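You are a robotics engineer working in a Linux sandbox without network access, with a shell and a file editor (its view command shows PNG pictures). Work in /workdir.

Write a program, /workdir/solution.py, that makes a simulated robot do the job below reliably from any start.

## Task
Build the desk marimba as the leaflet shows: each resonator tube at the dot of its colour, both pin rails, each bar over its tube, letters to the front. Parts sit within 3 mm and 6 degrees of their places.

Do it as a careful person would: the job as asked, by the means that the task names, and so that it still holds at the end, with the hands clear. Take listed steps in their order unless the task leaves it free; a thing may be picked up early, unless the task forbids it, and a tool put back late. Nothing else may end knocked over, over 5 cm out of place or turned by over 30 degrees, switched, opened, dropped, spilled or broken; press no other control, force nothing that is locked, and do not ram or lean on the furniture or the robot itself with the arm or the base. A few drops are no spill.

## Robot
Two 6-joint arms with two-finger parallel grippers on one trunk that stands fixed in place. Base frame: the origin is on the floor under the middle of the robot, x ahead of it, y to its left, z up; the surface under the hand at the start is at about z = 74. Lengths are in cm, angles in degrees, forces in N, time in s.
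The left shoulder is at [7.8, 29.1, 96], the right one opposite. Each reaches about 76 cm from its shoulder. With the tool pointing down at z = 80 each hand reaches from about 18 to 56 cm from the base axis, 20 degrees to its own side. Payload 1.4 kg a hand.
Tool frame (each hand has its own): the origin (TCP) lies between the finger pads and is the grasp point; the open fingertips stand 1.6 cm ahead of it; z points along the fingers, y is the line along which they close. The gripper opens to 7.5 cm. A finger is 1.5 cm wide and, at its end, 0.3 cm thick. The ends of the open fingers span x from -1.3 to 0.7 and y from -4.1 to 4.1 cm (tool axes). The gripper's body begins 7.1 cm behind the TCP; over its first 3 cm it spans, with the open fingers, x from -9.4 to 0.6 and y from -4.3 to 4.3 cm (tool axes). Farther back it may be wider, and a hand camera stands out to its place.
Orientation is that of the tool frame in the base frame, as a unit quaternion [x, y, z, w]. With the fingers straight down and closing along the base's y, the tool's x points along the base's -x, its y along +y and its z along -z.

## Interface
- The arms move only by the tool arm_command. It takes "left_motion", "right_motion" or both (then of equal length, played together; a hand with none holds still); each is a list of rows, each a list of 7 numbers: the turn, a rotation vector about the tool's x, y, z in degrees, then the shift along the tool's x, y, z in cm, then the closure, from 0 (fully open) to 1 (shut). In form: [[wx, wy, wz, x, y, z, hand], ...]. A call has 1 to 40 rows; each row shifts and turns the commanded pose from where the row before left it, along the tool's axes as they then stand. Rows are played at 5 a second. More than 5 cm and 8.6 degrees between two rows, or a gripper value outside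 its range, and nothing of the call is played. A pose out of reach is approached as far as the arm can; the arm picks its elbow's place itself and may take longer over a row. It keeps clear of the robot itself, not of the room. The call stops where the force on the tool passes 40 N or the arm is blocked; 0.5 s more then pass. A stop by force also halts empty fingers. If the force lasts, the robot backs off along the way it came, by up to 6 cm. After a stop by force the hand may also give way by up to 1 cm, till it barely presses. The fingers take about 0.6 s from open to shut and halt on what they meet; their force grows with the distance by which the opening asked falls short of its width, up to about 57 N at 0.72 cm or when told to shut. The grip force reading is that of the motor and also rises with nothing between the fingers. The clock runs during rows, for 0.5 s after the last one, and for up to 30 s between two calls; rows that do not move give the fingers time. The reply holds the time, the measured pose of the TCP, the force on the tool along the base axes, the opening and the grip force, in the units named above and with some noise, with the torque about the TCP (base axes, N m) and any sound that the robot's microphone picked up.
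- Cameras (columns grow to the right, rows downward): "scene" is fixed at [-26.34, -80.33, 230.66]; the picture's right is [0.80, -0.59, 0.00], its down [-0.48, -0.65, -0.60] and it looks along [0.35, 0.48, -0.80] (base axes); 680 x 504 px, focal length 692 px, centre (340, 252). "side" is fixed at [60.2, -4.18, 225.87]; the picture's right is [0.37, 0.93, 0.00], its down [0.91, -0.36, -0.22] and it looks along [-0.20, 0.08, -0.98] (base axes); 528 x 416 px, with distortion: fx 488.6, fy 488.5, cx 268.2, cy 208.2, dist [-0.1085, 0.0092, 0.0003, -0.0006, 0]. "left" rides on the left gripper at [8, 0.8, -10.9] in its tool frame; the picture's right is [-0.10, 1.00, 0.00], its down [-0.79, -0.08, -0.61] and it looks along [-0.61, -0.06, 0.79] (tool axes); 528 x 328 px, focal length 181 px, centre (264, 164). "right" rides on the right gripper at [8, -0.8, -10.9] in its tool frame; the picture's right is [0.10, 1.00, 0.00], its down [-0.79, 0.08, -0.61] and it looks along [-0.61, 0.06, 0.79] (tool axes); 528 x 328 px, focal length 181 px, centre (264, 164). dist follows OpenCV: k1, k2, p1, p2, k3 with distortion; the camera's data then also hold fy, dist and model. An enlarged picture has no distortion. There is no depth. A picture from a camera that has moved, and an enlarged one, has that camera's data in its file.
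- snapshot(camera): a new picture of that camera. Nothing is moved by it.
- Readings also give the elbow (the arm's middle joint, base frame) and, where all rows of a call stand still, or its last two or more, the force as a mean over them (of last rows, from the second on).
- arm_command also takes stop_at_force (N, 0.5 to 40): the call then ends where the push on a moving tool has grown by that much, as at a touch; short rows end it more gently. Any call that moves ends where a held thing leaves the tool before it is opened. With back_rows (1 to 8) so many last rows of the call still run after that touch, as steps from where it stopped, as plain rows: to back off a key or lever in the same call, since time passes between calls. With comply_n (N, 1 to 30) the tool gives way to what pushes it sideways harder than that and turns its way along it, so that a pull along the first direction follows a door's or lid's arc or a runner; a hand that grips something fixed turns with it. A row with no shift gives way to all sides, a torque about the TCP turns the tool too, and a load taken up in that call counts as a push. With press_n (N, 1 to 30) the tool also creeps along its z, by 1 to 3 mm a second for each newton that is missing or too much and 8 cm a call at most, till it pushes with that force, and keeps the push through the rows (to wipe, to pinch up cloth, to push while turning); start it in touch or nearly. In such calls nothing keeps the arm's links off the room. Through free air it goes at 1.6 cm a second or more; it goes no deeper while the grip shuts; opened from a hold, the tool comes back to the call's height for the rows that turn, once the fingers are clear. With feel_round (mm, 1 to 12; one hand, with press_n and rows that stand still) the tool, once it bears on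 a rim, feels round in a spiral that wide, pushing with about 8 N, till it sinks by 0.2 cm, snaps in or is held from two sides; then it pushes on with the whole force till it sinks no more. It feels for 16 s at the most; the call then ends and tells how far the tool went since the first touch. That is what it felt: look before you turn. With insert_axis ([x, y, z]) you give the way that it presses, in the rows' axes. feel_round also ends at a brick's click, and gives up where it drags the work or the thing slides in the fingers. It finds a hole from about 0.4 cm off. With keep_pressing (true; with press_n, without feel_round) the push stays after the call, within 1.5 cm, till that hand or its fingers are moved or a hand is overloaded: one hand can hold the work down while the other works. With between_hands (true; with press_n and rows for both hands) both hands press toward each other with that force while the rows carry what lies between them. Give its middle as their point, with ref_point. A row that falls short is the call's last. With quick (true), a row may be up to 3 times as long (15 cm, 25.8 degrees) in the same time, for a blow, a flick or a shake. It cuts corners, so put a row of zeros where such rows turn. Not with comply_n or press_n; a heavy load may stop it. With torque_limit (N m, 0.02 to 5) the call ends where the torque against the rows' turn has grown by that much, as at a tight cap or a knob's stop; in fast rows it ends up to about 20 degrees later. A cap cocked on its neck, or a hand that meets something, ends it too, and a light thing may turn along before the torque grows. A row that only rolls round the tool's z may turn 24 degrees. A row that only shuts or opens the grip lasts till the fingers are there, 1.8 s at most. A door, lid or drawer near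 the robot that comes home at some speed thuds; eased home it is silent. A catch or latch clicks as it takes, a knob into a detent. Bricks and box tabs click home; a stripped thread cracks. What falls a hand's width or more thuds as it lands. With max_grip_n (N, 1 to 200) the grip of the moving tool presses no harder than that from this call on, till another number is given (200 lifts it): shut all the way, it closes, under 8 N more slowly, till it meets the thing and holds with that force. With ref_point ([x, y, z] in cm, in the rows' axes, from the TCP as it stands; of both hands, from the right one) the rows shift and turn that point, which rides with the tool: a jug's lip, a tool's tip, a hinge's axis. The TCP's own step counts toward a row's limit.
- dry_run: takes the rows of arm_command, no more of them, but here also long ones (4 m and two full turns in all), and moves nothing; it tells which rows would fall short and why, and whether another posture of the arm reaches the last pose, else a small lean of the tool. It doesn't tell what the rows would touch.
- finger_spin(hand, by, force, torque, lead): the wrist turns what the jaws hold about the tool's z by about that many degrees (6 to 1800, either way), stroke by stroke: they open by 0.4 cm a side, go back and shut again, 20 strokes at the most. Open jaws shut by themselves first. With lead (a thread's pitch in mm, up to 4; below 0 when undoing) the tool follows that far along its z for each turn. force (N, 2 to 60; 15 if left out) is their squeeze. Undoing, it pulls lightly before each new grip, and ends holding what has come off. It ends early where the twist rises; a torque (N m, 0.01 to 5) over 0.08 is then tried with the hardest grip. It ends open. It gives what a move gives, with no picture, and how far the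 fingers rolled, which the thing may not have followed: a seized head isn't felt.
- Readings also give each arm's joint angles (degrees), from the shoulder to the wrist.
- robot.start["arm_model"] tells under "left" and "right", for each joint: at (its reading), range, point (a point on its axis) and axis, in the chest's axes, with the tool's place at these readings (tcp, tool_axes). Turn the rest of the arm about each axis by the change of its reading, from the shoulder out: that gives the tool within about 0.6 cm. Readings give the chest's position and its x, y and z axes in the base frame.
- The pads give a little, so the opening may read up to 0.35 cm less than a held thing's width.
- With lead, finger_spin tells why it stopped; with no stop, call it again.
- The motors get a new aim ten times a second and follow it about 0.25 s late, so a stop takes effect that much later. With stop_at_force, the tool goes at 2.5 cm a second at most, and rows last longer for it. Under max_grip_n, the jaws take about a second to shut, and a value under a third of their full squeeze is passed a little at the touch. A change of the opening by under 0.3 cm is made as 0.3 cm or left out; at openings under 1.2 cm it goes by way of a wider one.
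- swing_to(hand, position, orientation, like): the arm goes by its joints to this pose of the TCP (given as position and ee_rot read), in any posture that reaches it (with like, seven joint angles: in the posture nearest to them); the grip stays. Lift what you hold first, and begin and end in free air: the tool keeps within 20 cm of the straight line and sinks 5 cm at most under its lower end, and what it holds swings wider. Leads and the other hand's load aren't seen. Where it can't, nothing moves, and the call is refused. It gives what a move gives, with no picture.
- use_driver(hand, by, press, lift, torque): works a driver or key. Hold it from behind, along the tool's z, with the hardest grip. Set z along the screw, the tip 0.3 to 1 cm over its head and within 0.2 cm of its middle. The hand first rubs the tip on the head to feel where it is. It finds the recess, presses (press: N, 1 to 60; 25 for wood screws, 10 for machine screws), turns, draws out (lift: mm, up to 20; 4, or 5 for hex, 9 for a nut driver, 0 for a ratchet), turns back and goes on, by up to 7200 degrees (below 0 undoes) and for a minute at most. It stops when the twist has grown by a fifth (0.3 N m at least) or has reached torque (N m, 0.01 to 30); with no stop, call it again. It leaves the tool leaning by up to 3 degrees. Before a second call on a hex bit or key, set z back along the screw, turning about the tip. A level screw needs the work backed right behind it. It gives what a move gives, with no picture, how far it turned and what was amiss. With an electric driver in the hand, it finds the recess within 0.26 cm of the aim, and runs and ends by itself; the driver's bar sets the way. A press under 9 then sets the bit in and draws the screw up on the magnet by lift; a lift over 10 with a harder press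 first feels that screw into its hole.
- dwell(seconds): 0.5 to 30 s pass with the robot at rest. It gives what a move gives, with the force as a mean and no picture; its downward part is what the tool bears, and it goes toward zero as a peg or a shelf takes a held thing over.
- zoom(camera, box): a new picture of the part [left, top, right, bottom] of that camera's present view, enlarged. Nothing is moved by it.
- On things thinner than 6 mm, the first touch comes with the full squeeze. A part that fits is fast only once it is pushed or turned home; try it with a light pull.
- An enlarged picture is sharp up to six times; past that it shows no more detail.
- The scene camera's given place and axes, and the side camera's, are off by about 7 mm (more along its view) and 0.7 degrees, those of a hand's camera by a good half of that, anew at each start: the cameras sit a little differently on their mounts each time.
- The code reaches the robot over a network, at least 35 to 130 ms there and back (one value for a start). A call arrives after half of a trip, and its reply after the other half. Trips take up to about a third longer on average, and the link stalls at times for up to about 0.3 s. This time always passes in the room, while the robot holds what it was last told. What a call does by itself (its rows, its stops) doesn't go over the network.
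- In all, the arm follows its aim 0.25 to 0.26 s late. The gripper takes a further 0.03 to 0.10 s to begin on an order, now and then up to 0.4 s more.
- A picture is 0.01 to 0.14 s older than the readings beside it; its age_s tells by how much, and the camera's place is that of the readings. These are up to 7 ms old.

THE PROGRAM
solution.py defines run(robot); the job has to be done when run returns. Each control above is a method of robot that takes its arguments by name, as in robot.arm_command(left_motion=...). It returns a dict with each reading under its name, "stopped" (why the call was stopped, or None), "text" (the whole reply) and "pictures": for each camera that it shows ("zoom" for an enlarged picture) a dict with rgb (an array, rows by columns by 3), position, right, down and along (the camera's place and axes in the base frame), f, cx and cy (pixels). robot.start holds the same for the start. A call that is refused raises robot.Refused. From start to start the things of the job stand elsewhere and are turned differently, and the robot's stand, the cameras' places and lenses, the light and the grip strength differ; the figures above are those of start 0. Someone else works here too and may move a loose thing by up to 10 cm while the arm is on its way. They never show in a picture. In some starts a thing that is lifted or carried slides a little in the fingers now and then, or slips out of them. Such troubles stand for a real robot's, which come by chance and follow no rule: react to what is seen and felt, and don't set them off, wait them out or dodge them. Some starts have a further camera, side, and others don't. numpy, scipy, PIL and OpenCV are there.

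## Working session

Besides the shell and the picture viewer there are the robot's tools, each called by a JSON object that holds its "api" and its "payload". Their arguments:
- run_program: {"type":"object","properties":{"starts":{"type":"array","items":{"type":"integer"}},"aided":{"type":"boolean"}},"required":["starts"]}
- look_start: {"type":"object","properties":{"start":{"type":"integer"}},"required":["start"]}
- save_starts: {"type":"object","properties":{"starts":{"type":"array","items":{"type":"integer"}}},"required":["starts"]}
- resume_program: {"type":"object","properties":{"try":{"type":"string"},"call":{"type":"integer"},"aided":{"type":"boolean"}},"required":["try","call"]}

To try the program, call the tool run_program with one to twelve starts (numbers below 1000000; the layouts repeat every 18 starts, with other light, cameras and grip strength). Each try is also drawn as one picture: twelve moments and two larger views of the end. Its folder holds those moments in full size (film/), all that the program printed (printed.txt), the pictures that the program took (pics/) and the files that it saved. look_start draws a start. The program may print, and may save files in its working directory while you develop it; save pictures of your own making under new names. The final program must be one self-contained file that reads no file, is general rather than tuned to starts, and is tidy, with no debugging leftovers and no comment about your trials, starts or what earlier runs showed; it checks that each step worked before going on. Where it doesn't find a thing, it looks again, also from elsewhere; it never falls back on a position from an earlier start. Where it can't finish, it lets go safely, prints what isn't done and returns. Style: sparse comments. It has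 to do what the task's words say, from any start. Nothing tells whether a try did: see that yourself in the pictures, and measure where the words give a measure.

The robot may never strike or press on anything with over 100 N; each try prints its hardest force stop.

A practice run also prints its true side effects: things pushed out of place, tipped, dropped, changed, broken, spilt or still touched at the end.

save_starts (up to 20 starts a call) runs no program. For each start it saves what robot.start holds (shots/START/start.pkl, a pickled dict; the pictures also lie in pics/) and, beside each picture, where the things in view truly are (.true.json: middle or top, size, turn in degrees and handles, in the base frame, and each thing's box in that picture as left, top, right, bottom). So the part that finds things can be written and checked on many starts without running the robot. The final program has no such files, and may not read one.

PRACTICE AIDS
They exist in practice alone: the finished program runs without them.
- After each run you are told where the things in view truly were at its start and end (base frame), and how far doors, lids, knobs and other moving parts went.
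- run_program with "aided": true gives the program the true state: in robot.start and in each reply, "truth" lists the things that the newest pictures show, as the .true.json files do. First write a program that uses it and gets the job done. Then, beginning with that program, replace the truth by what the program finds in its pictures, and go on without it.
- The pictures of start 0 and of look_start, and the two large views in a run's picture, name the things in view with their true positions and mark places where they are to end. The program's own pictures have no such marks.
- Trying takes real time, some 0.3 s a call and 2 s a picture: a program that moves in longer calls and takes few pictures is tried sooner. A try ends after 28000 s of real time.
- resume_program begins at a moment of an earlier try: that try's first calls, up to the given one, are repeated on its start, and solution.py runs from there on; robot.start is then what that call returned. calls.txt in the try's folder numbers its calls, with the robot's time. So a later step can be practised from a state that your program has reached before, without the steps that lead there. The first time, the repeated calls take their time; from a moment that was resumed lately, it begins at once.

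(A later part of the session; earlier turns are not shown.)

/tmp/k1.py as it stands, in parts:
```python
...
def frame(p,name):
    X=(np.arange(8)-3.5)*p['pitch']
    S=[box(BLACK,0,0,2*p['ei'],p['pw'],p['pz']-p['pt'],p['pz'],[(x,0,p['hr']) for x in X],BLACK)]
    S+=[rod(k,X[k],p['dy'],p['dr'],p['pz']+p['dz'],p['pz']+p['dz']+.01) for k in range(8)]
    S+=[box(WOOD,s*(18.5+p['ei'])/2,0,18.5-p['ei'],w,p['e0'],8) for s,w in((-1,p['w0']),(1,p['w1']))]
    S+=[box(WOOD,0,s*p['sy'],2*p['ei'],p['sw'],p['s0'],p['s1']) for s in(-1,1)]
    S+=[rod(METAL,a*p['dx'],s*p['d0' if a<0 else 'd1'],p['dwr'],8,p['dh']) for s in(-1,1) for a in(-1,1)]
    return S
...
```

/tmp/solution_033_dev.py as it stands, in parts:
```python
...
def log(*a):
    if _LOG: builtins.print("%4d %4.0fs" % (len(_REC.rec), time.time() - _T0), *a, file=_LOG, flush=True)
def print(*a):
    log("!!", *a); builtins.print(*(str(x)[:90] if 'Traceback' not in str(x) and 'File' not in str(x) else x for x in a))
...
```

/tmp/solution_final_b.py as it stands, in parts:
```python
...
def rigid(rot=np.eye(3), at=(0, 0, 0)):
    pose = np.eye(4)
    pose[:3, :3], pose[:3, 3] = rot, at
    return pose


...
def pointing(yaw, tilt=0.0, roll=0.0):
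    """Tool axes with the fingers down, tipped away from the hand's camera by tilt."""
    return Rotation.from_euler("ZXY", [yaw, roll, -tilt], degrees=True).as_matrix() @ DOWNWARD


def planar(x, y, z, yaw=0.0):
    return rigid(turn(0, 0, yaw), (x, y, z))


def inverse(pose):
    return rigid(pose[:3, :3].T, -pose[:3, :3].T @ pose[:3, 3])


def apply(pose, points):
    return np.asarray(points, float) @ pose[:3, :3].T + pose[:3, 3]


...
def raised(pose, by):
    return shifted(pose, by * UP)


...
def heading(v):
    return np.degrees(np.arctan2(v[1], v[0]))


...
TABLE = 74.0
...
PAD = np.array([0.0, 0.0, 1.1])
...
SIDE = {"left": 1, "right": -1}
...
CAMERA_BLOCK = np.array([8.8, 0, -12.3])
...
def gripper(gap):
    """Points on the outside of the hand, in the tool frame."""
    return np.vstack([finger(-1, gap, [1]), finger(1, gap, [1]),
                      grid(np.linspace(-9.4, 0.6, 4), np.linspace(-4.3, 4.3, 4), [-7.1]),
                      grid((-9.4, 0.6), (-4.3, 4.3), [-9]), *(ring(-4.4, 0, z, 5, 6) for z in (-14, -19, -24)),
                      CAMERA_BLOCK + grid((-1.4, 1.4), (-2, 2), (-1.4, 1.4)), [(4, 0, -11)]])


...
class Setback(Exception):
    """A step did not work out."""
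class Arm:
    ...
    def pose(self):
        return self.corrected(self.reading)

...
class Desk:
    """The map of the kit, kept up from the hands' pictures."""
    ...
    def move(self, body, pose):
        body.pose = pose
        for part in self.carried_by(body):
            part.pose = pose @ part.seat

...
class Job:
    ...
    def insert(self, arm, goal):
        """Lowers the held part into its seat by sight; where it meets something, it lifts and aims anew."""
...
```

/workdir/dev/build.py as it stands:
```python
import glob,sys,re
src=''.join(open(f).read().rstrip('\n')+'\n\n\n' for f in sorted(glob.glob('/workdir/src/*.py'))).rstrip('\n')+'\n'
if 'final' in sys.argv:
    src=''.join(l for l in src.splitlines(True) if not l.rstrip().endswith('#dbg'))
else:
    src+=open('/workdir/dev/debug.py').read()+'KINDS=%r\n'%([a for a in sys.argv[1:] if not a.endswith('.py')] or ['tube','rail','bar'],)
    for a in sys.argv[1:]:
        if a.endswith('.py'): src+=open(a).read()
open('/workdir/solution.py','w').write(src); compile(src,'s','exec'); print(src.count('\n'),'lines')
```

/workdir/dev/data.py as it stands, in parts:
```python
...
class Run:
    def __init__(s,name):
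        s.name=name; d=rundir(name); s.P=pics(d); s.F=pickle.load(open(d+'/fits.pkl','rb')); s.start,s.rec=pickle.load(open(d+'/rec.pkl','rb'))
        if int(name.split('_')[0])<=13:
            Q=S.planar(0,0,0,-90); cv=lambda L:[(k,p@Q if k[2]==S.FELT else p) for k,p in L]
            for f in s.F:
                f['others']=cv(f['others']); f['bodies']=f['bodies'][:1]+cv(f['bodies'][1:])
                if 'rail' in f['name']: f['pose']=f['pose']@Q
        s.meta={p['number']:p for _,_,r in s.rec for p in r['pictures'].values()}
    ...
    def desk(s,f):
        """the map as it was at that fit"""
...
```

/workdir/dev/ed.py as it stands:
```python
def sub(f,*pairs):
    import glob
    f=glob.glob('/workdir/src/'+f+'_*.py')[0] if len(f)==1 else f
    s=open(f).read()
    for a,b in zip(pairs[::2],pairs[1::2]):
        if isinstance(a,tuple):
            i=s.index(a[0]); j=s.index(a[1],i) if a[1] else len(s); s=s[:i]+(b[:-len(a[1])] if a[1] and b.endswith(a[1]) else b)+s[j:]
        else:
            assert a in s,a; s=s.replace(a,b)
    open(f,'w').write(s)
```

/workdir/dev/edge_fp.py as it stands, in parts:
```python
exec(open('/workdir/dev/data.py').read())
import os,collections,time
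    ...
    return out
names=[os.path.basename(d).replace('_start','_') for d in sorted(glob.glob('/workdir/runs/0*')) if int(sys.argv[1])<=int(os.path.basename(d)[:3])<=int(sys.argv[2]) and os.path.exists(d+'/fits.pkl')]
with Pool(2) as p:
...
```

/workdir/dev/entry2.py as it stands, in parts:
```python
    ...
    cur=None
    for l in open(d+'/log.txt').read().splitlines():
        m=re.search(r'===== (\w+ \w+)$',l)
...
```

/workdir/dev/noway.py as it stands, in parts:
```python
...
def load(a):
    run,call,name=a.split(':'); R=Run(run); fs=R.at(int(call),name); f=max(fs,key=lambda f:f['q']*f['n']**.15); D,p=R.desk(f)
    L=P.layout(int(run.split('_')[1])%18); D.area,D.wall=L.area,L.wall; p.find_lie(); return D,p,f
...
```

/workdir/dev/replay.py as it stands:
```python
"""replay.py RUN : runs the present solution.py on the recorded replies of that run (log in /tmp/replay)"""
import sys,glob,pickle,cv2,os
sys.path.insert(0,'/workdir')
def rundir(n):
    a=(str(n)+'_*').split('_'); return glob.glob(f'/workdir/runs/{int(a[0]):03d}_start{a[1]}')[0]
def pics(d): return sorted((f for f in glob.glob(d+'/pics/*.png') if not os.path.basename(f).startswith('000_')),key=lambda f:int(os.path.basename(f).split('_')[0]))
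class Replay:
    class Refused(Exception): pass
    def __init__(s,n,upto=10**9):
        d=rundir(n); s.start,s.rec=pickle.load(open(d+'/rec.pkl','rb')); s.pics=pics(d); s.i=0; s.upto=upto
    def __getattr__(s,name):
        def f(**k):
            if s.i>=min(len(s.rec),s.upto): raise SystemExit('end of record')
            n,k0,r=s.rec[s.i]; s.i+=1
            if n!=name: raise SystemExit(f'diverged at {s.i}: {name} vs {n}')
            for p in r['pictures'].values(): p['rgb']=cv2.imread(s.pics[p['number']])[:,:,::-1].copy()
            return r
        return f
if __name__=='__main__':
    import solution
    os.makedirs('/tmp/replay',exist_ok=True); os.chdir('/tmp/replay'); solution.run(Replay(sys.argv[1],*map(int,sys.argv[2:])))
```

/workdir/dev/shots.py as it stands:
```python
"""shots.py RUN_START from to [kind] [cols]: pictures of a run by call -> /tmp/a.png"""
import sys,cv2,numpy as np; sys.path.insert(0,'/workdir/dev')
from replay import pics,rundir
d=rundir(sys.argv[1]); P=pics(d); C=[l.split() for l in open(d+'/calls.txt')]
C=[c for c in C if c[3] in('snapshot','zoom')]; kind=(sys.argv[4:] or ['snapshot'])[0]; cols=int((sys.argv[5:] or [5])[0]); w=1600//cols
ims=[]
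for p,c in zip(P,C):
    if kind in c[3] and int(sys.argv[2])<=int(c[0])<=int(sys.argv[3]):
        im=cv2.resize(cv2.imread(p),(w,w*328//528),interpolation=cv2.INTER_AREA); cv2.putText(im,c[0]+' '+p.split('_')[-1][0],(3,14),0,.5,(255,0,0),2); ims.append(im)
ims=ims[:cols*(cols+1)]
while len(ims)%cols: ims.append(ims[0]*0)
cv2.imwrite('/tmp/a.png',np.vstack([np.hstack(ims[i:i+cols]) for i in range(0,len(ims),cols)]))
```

View /tmp/b.png

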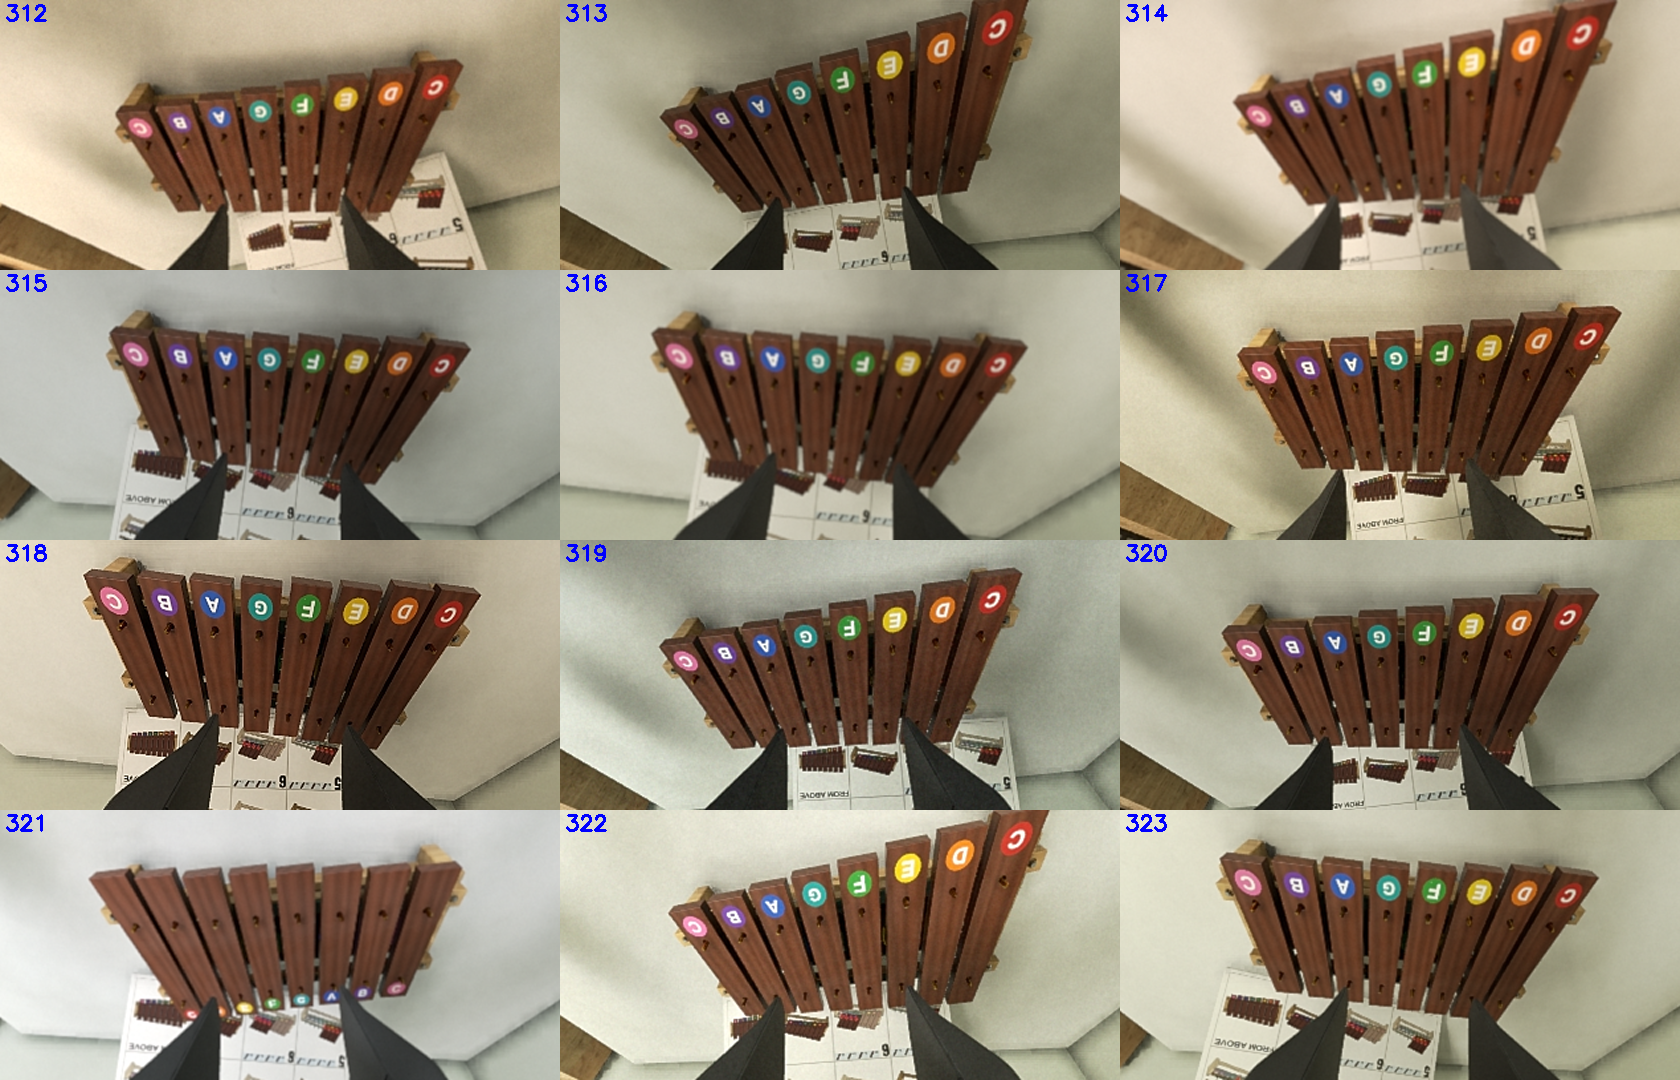

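View /tmp/a.png

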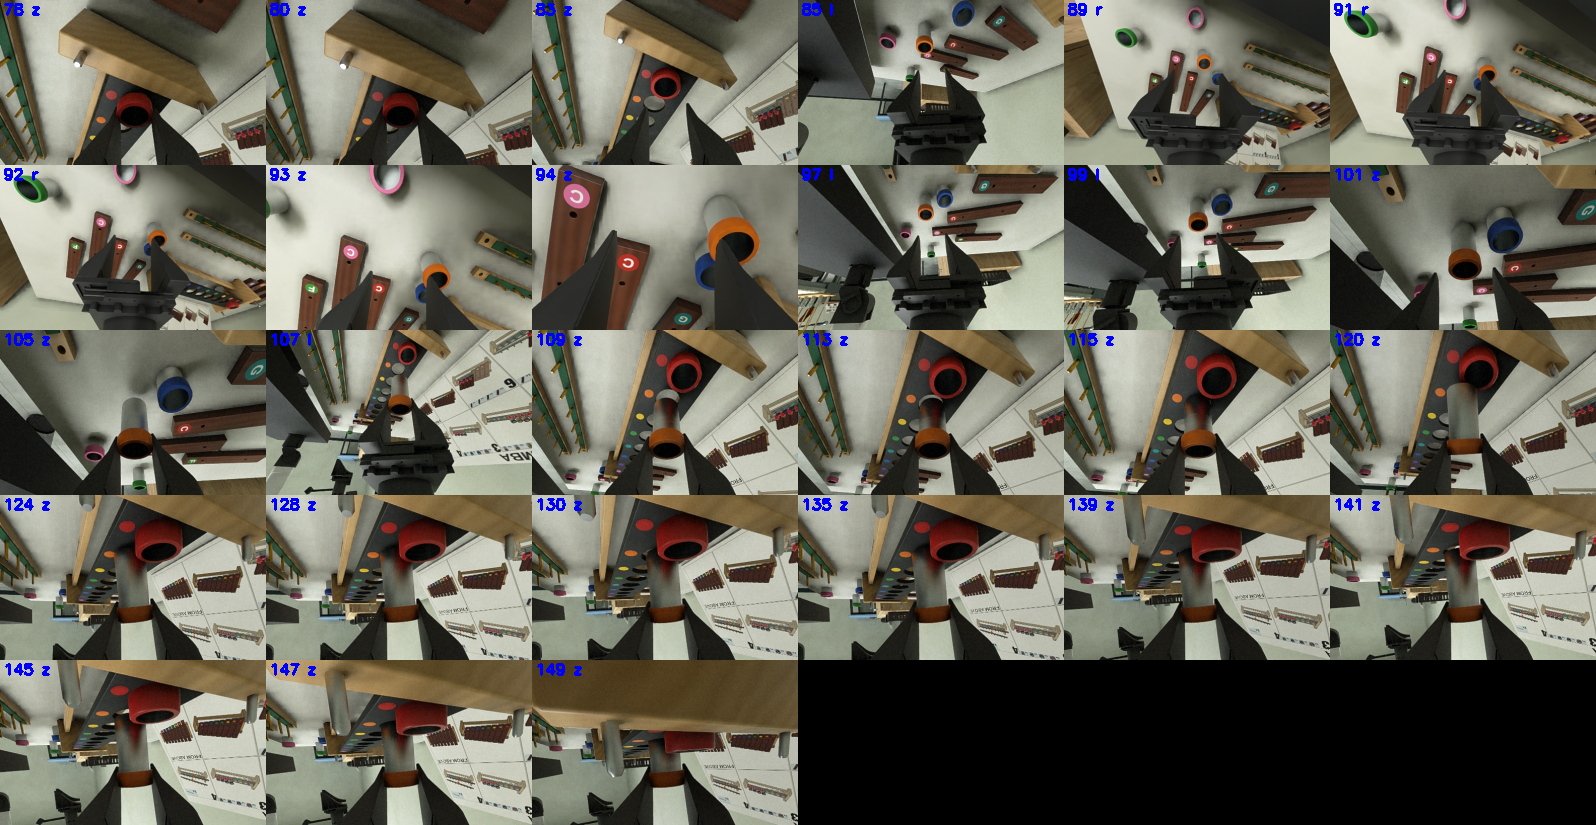

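```bash
cd /workdir && python3 dev/shots.py 37_301 84 160 o 7; python3 dev/build.py >/dev/null; cat > dev/swivel.py <<'E'
"""clearance of the hand's body at the seat, with the grip as seen during each insertion"""
exec(open('/workdir/dev/data.py').read())
import os,collections
rows=[]
for d in sorted(glob.glob('/workdir/runs/0*')):
    n=os.path.basename(d).replace('_start','_')
    if not 24<=int(n[:3])<=33 or not os.path.exists(d+'/fits.pkl'): continue
    R=Run(n); calls=[int(l.split()[0]) for l in open(d+'/log.txt') if 'offsets' in l]
    G=collections.defaultdict(list)
    for f in R.F: G[f['call']].append(f)
    cur=None
    for c in calls:
        fs=G[c]; p=[f for f in fs if f['name']!='frame'][-1]; fr=max((f for f in fs if f['name']=='frame'),key=lambda f:f['q'])
        if 'tube' not in p['name']: continue
        D,b=R.desk(p); D.wall=99; D.move(D.frame,fr['pose'])
        h=R.rec[c-1][1]['camera']; s=S.SIDE[h]
        M=S.rigid(S.Rotation.from_matrix(np.transpose([[-.1*s,1,0],[-.79,-.08*s,-.61],[-.61,-.06*s,.79]])).as_matrix(),(8,.8*s,-10.9))
        grip=M@S.inverse(p['views'][0][1])@p['pose']; T=D.frame.pose@b.seat@S.planar(0,0,0,S.heading((S.inverse(D.frame.pose)@p['pose'])[:3,0]))@S.inverse(grip)
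        P=S.gripper(3.6); P=P[P[:,2]<-3]
        room=D.room(S.apply(T,P),b).min(); tilt=-S.Rotation.from_matrix(T[:3,:3]@S.DOWNWARD).as_euler('ZXY',degrees=True)[2]
        if cur is None or cur[1]!=b.name or c-cur[3]>9: cur=[n,b.name,c,c,[]]; rows.append(cur)
        cur[3]=c; cur[4].append((tilt,room))
print(len(rows),'first room percentiles',np.percentile([r[4][0][1] for r in rows],[0,1,5,50]))
for r in rows:
    a=np.array(r[4])
    if a[:,1].min()<1.5 or np.ptp(a[:,0])>12: print(*r[:4],'tilt %.0f>%.0f room %.1f>%.1f'%(a[0,0],a[-1,0],a[0,1],a[:,1].min()))
E
python3 dev/swivel.py; python3 dev/build.py final
```

```text
324 first room percentiles [0.72 1.17 2.51 4.  ]
030_1849 orange tube 119 183 tilt 10>44 room 3.8>1.4
030_1861 blue tube 236 245 tilt -20>-19 room 1.1>1.1
030_4021 blue tube 308 326 tilt -24>-19 room 0.7>0.7
031_1861 blue tube 282 291 tilt -20>-20 room 1.1>1.1
031_223 blue tube 274 286 tilt -22>-20 room 1.4>1.4
031_4021 red tube 67 169 tilt 11>38 room 4.0>2.5
031_4021 blue tube 317 336 tilt -24>-20 room 0.9>0.9
032_225 red tube 69 164 tilt 10>51 room 3.9>1.4
032_236 red tube 66 133 tilt 11>34 room 4.0>2.6
033_240 purple tube 385 401 tilt -20>-20 room 1.3>1.3
1683 lines
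```

View /tmp/a.png

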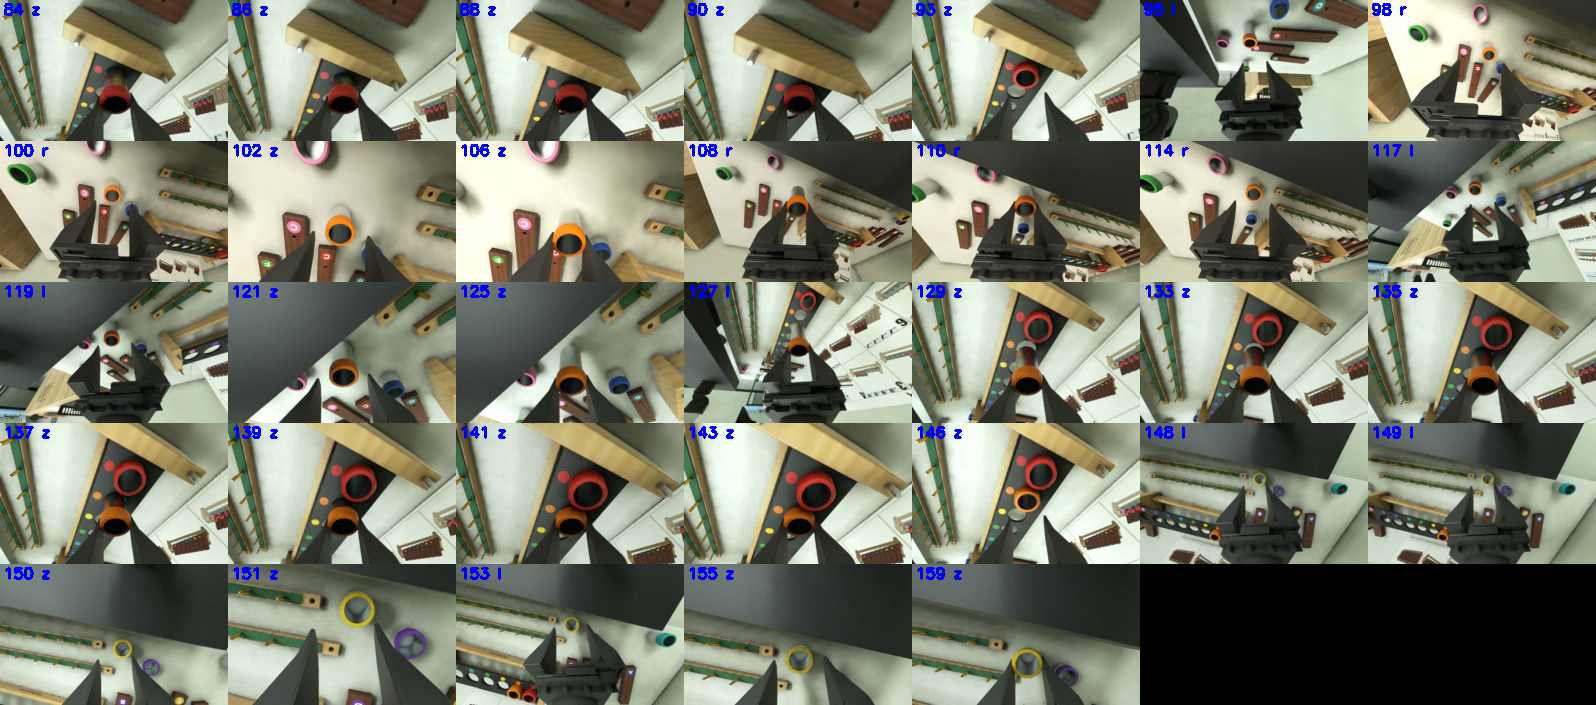

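```bash
cd /workdir && python3 - <<'E'
import glob,json,cv2,numpy as np,os
rows=[]
for d in [g for g in sorted(glob.glob('runs/0[23]*_start*')) if int(g.split('start')[1])%18==13 and int(g[5:8])>=24]:
    j=json.load(open(d+'/pics/000_scene.json')); F=sorted(glob.glob(d+'/film/*.png'))
    def pr(p):
        q=np.array([j['right'],j['down'],j['along']])@(np.array(p)-j['position']); return (j['f']*q[:2]/q[2]+(j['cx'],j['cy']))
    u,v=pr((38.6,-8.7,77.5)).astype(int); I=[cv2.imread(f) for f in F]
    T=I[0][v-12:v+16,u-22:u+22]; out=[]
    for f,im in zip(F,I):
        W=cv2.resize(im[v-24:v+28,u-34:u+34],None,fx=4,fy=4,interpolation=cv2.INTER_CUBIC); m=cv2.matchTemplate(W,cv2.resize(T,None,fx=4,fy=4,interpolation=cv2.INTER_CUBIC),cv2.TM_CCOEFF_NORMED)
        _,s,_,l=cv2.minMaxLoc(m); out.append('%s:%s'%(os.path.basename(f)[3:-4],'%.1f'%np.hypot(l[0]/4-12,l[1]/4-12) if s>.8 else '?'))
    print(d,*out)
E
python3 dev/shots.py 37_301 640 800 snapshot 6; awk '$1%20==0 && $1>=620{printf "%s:%s ",$1,$2}' runs/037_start301/calls.txt
```

```text
runs/024_start211 0s:0.0 44s:0.2 67s:0.2 108s:0.2 159s:0.4 223s:0.2 281s:0.7 396s:0.4 543s:0.2 714s:? 795s:? 895s:?
runs/025_start7789 0s:0.0 48s:0.6 72s:0.6 108s:0.6 163s:? 229s:0.6 287s:0.6 400s:0.8 551s:? 719s:12.0 800s:? 935s:11.9
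runs/030_start1849 0s:0.0 46s:0.5 82s:0.5 126s:? 177s:? 246s:? 309s:? 436s:? 601s:? 744s:? 873s:? 1006s:?
runs/030_start2119 0s:0.0 44s:0.7 87s:0.7 125s:0.7 177s:? 250s:? 310s:? 430s:? 593s:? 732s:? 857s:? 953s:?
runs/031_start2119 0s:0.0 56s:0.7 84s:0.7 123s:0.7 174s:? 244s:? 306s:? 431s:? 598s:? 776s:? 861s:? 960s:?
runs/032_start229 0s:0.0 53s:0.0 78s:0.0 118s:0.0 176s:? 221s:0.2 317s:0.2 396s:0.2 545s:? 754s:? 838s:? 968s:?
runs/033_start247 0s:0.0 48s:0.0 86s:0.0 127s:0.0 181s:0.0 256s:0.0 364s:0.0 509s:0.0 706s:0.0 828s:0.0 969s:0.0 1095s:?
runs/037_start301 0s:0.0 48s:0.4 101s:0.4 149s:0.0 212s:0.0 296s:0.0 460s:0.0 634s:0.0 788s:0.2 933s:0.2 1152s:0.0 1308s:?
runs/039_start319 0s:0.0 51s:0.2 88s:0.2 113s:0.2 165s:? 231s:? 328s:? 456s:? 631s:? 741s:? 870s:? 974s:?
620:915.6 640:949.9 660:975.0 680:1004.4 700:1033.2 720:1067.1 740:1097.7 760:1123.6 780:1152.2 800:1183.8 820:1219.3 840:1247.7 860:1274.0 
```

```bash
cd /workdir && python3 dev/shots.py 37_301 776 871 o 7
```

```text
(no output)
```

View /tmp/a.png

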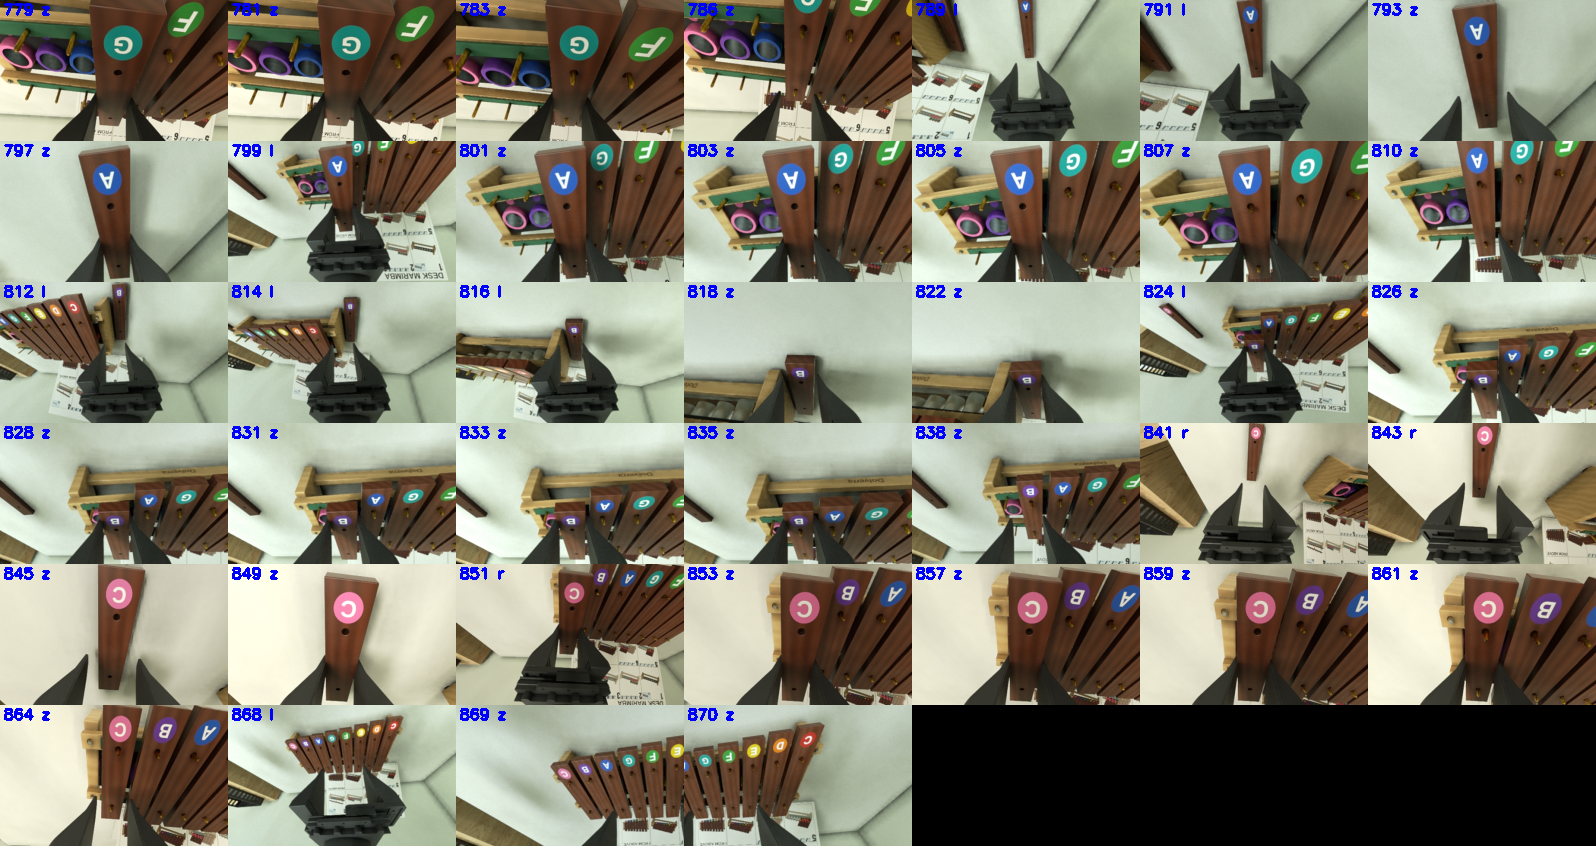

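```bash
cd /workdir && python3 - <<'E'
import sys; sys.path.insert(0,'dev')
from ed import sub
sub('h',"""                raise Setback(f"the place of the {part.name} is out of reach")
""","""                raise Setback(f"the place of the {part.name} is out of reach")
            if blocked and desk.room(apply(raised(target, -aim), [CAMERA_BLOCK]), part)[0] < 2.6:
                raise Setback(f"the {part.name} has turned too far in the fingers")
""")
E
python3 dev/build.py final && cp solution.py /tmp/solution_final_c.py && diff /tmp/solution_final_b.py solution.py; python3 - <<'E'
import sys; sys.path.insert(0,'/workdir')
from solution import *
d=Desk(); d.wall=70; d.frame.pose=planar(40,10,TABLE,-94); d.tubes[0].seated=True; d.move(d.frame,d.frame.pose)
for p,yaw in ((d.tubes[1],-115),(d.tubes[1],0),(d.tubes[6],-90)):
    s=d.frame.pose@p.seat; hold=apply(s,(0,0,p.high[2]-.85))
    print(p.name,yaw,[(t,round(float(d.room(apply(rigid(pointing(yaw,t),hold-pointing(yaw,t)@PAD),[CAMERA_BLOCK]),p)[0]),1)) for t in (10,27,34,41,48,55)])
E
```

```text
1685 lines
1545a1546,1547
>             if blocked and desk.room(apply(raised(target, -aim), [CAMERA_BLOCK]), part)[0] < 2.6:
>                 raise Setback(f"the {part.name} has turned too far in the fingers")
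orange tube -115 [(10, 4.0), (27, 4.0), (34, 4.0), (41, 4.0), (48, 4.0), (55, 4.0)]
orange tube 0 [(10, 4.0), (27, 4.0), (34, 4.0), (41, 4.0), (48, 4.0), (55, 4.0)]
purple tube -90 [(10, 4.0), (27, 4.0), (34, 4.0), (41, 4.0), (48, 3.0), (55, 1.0)]
```

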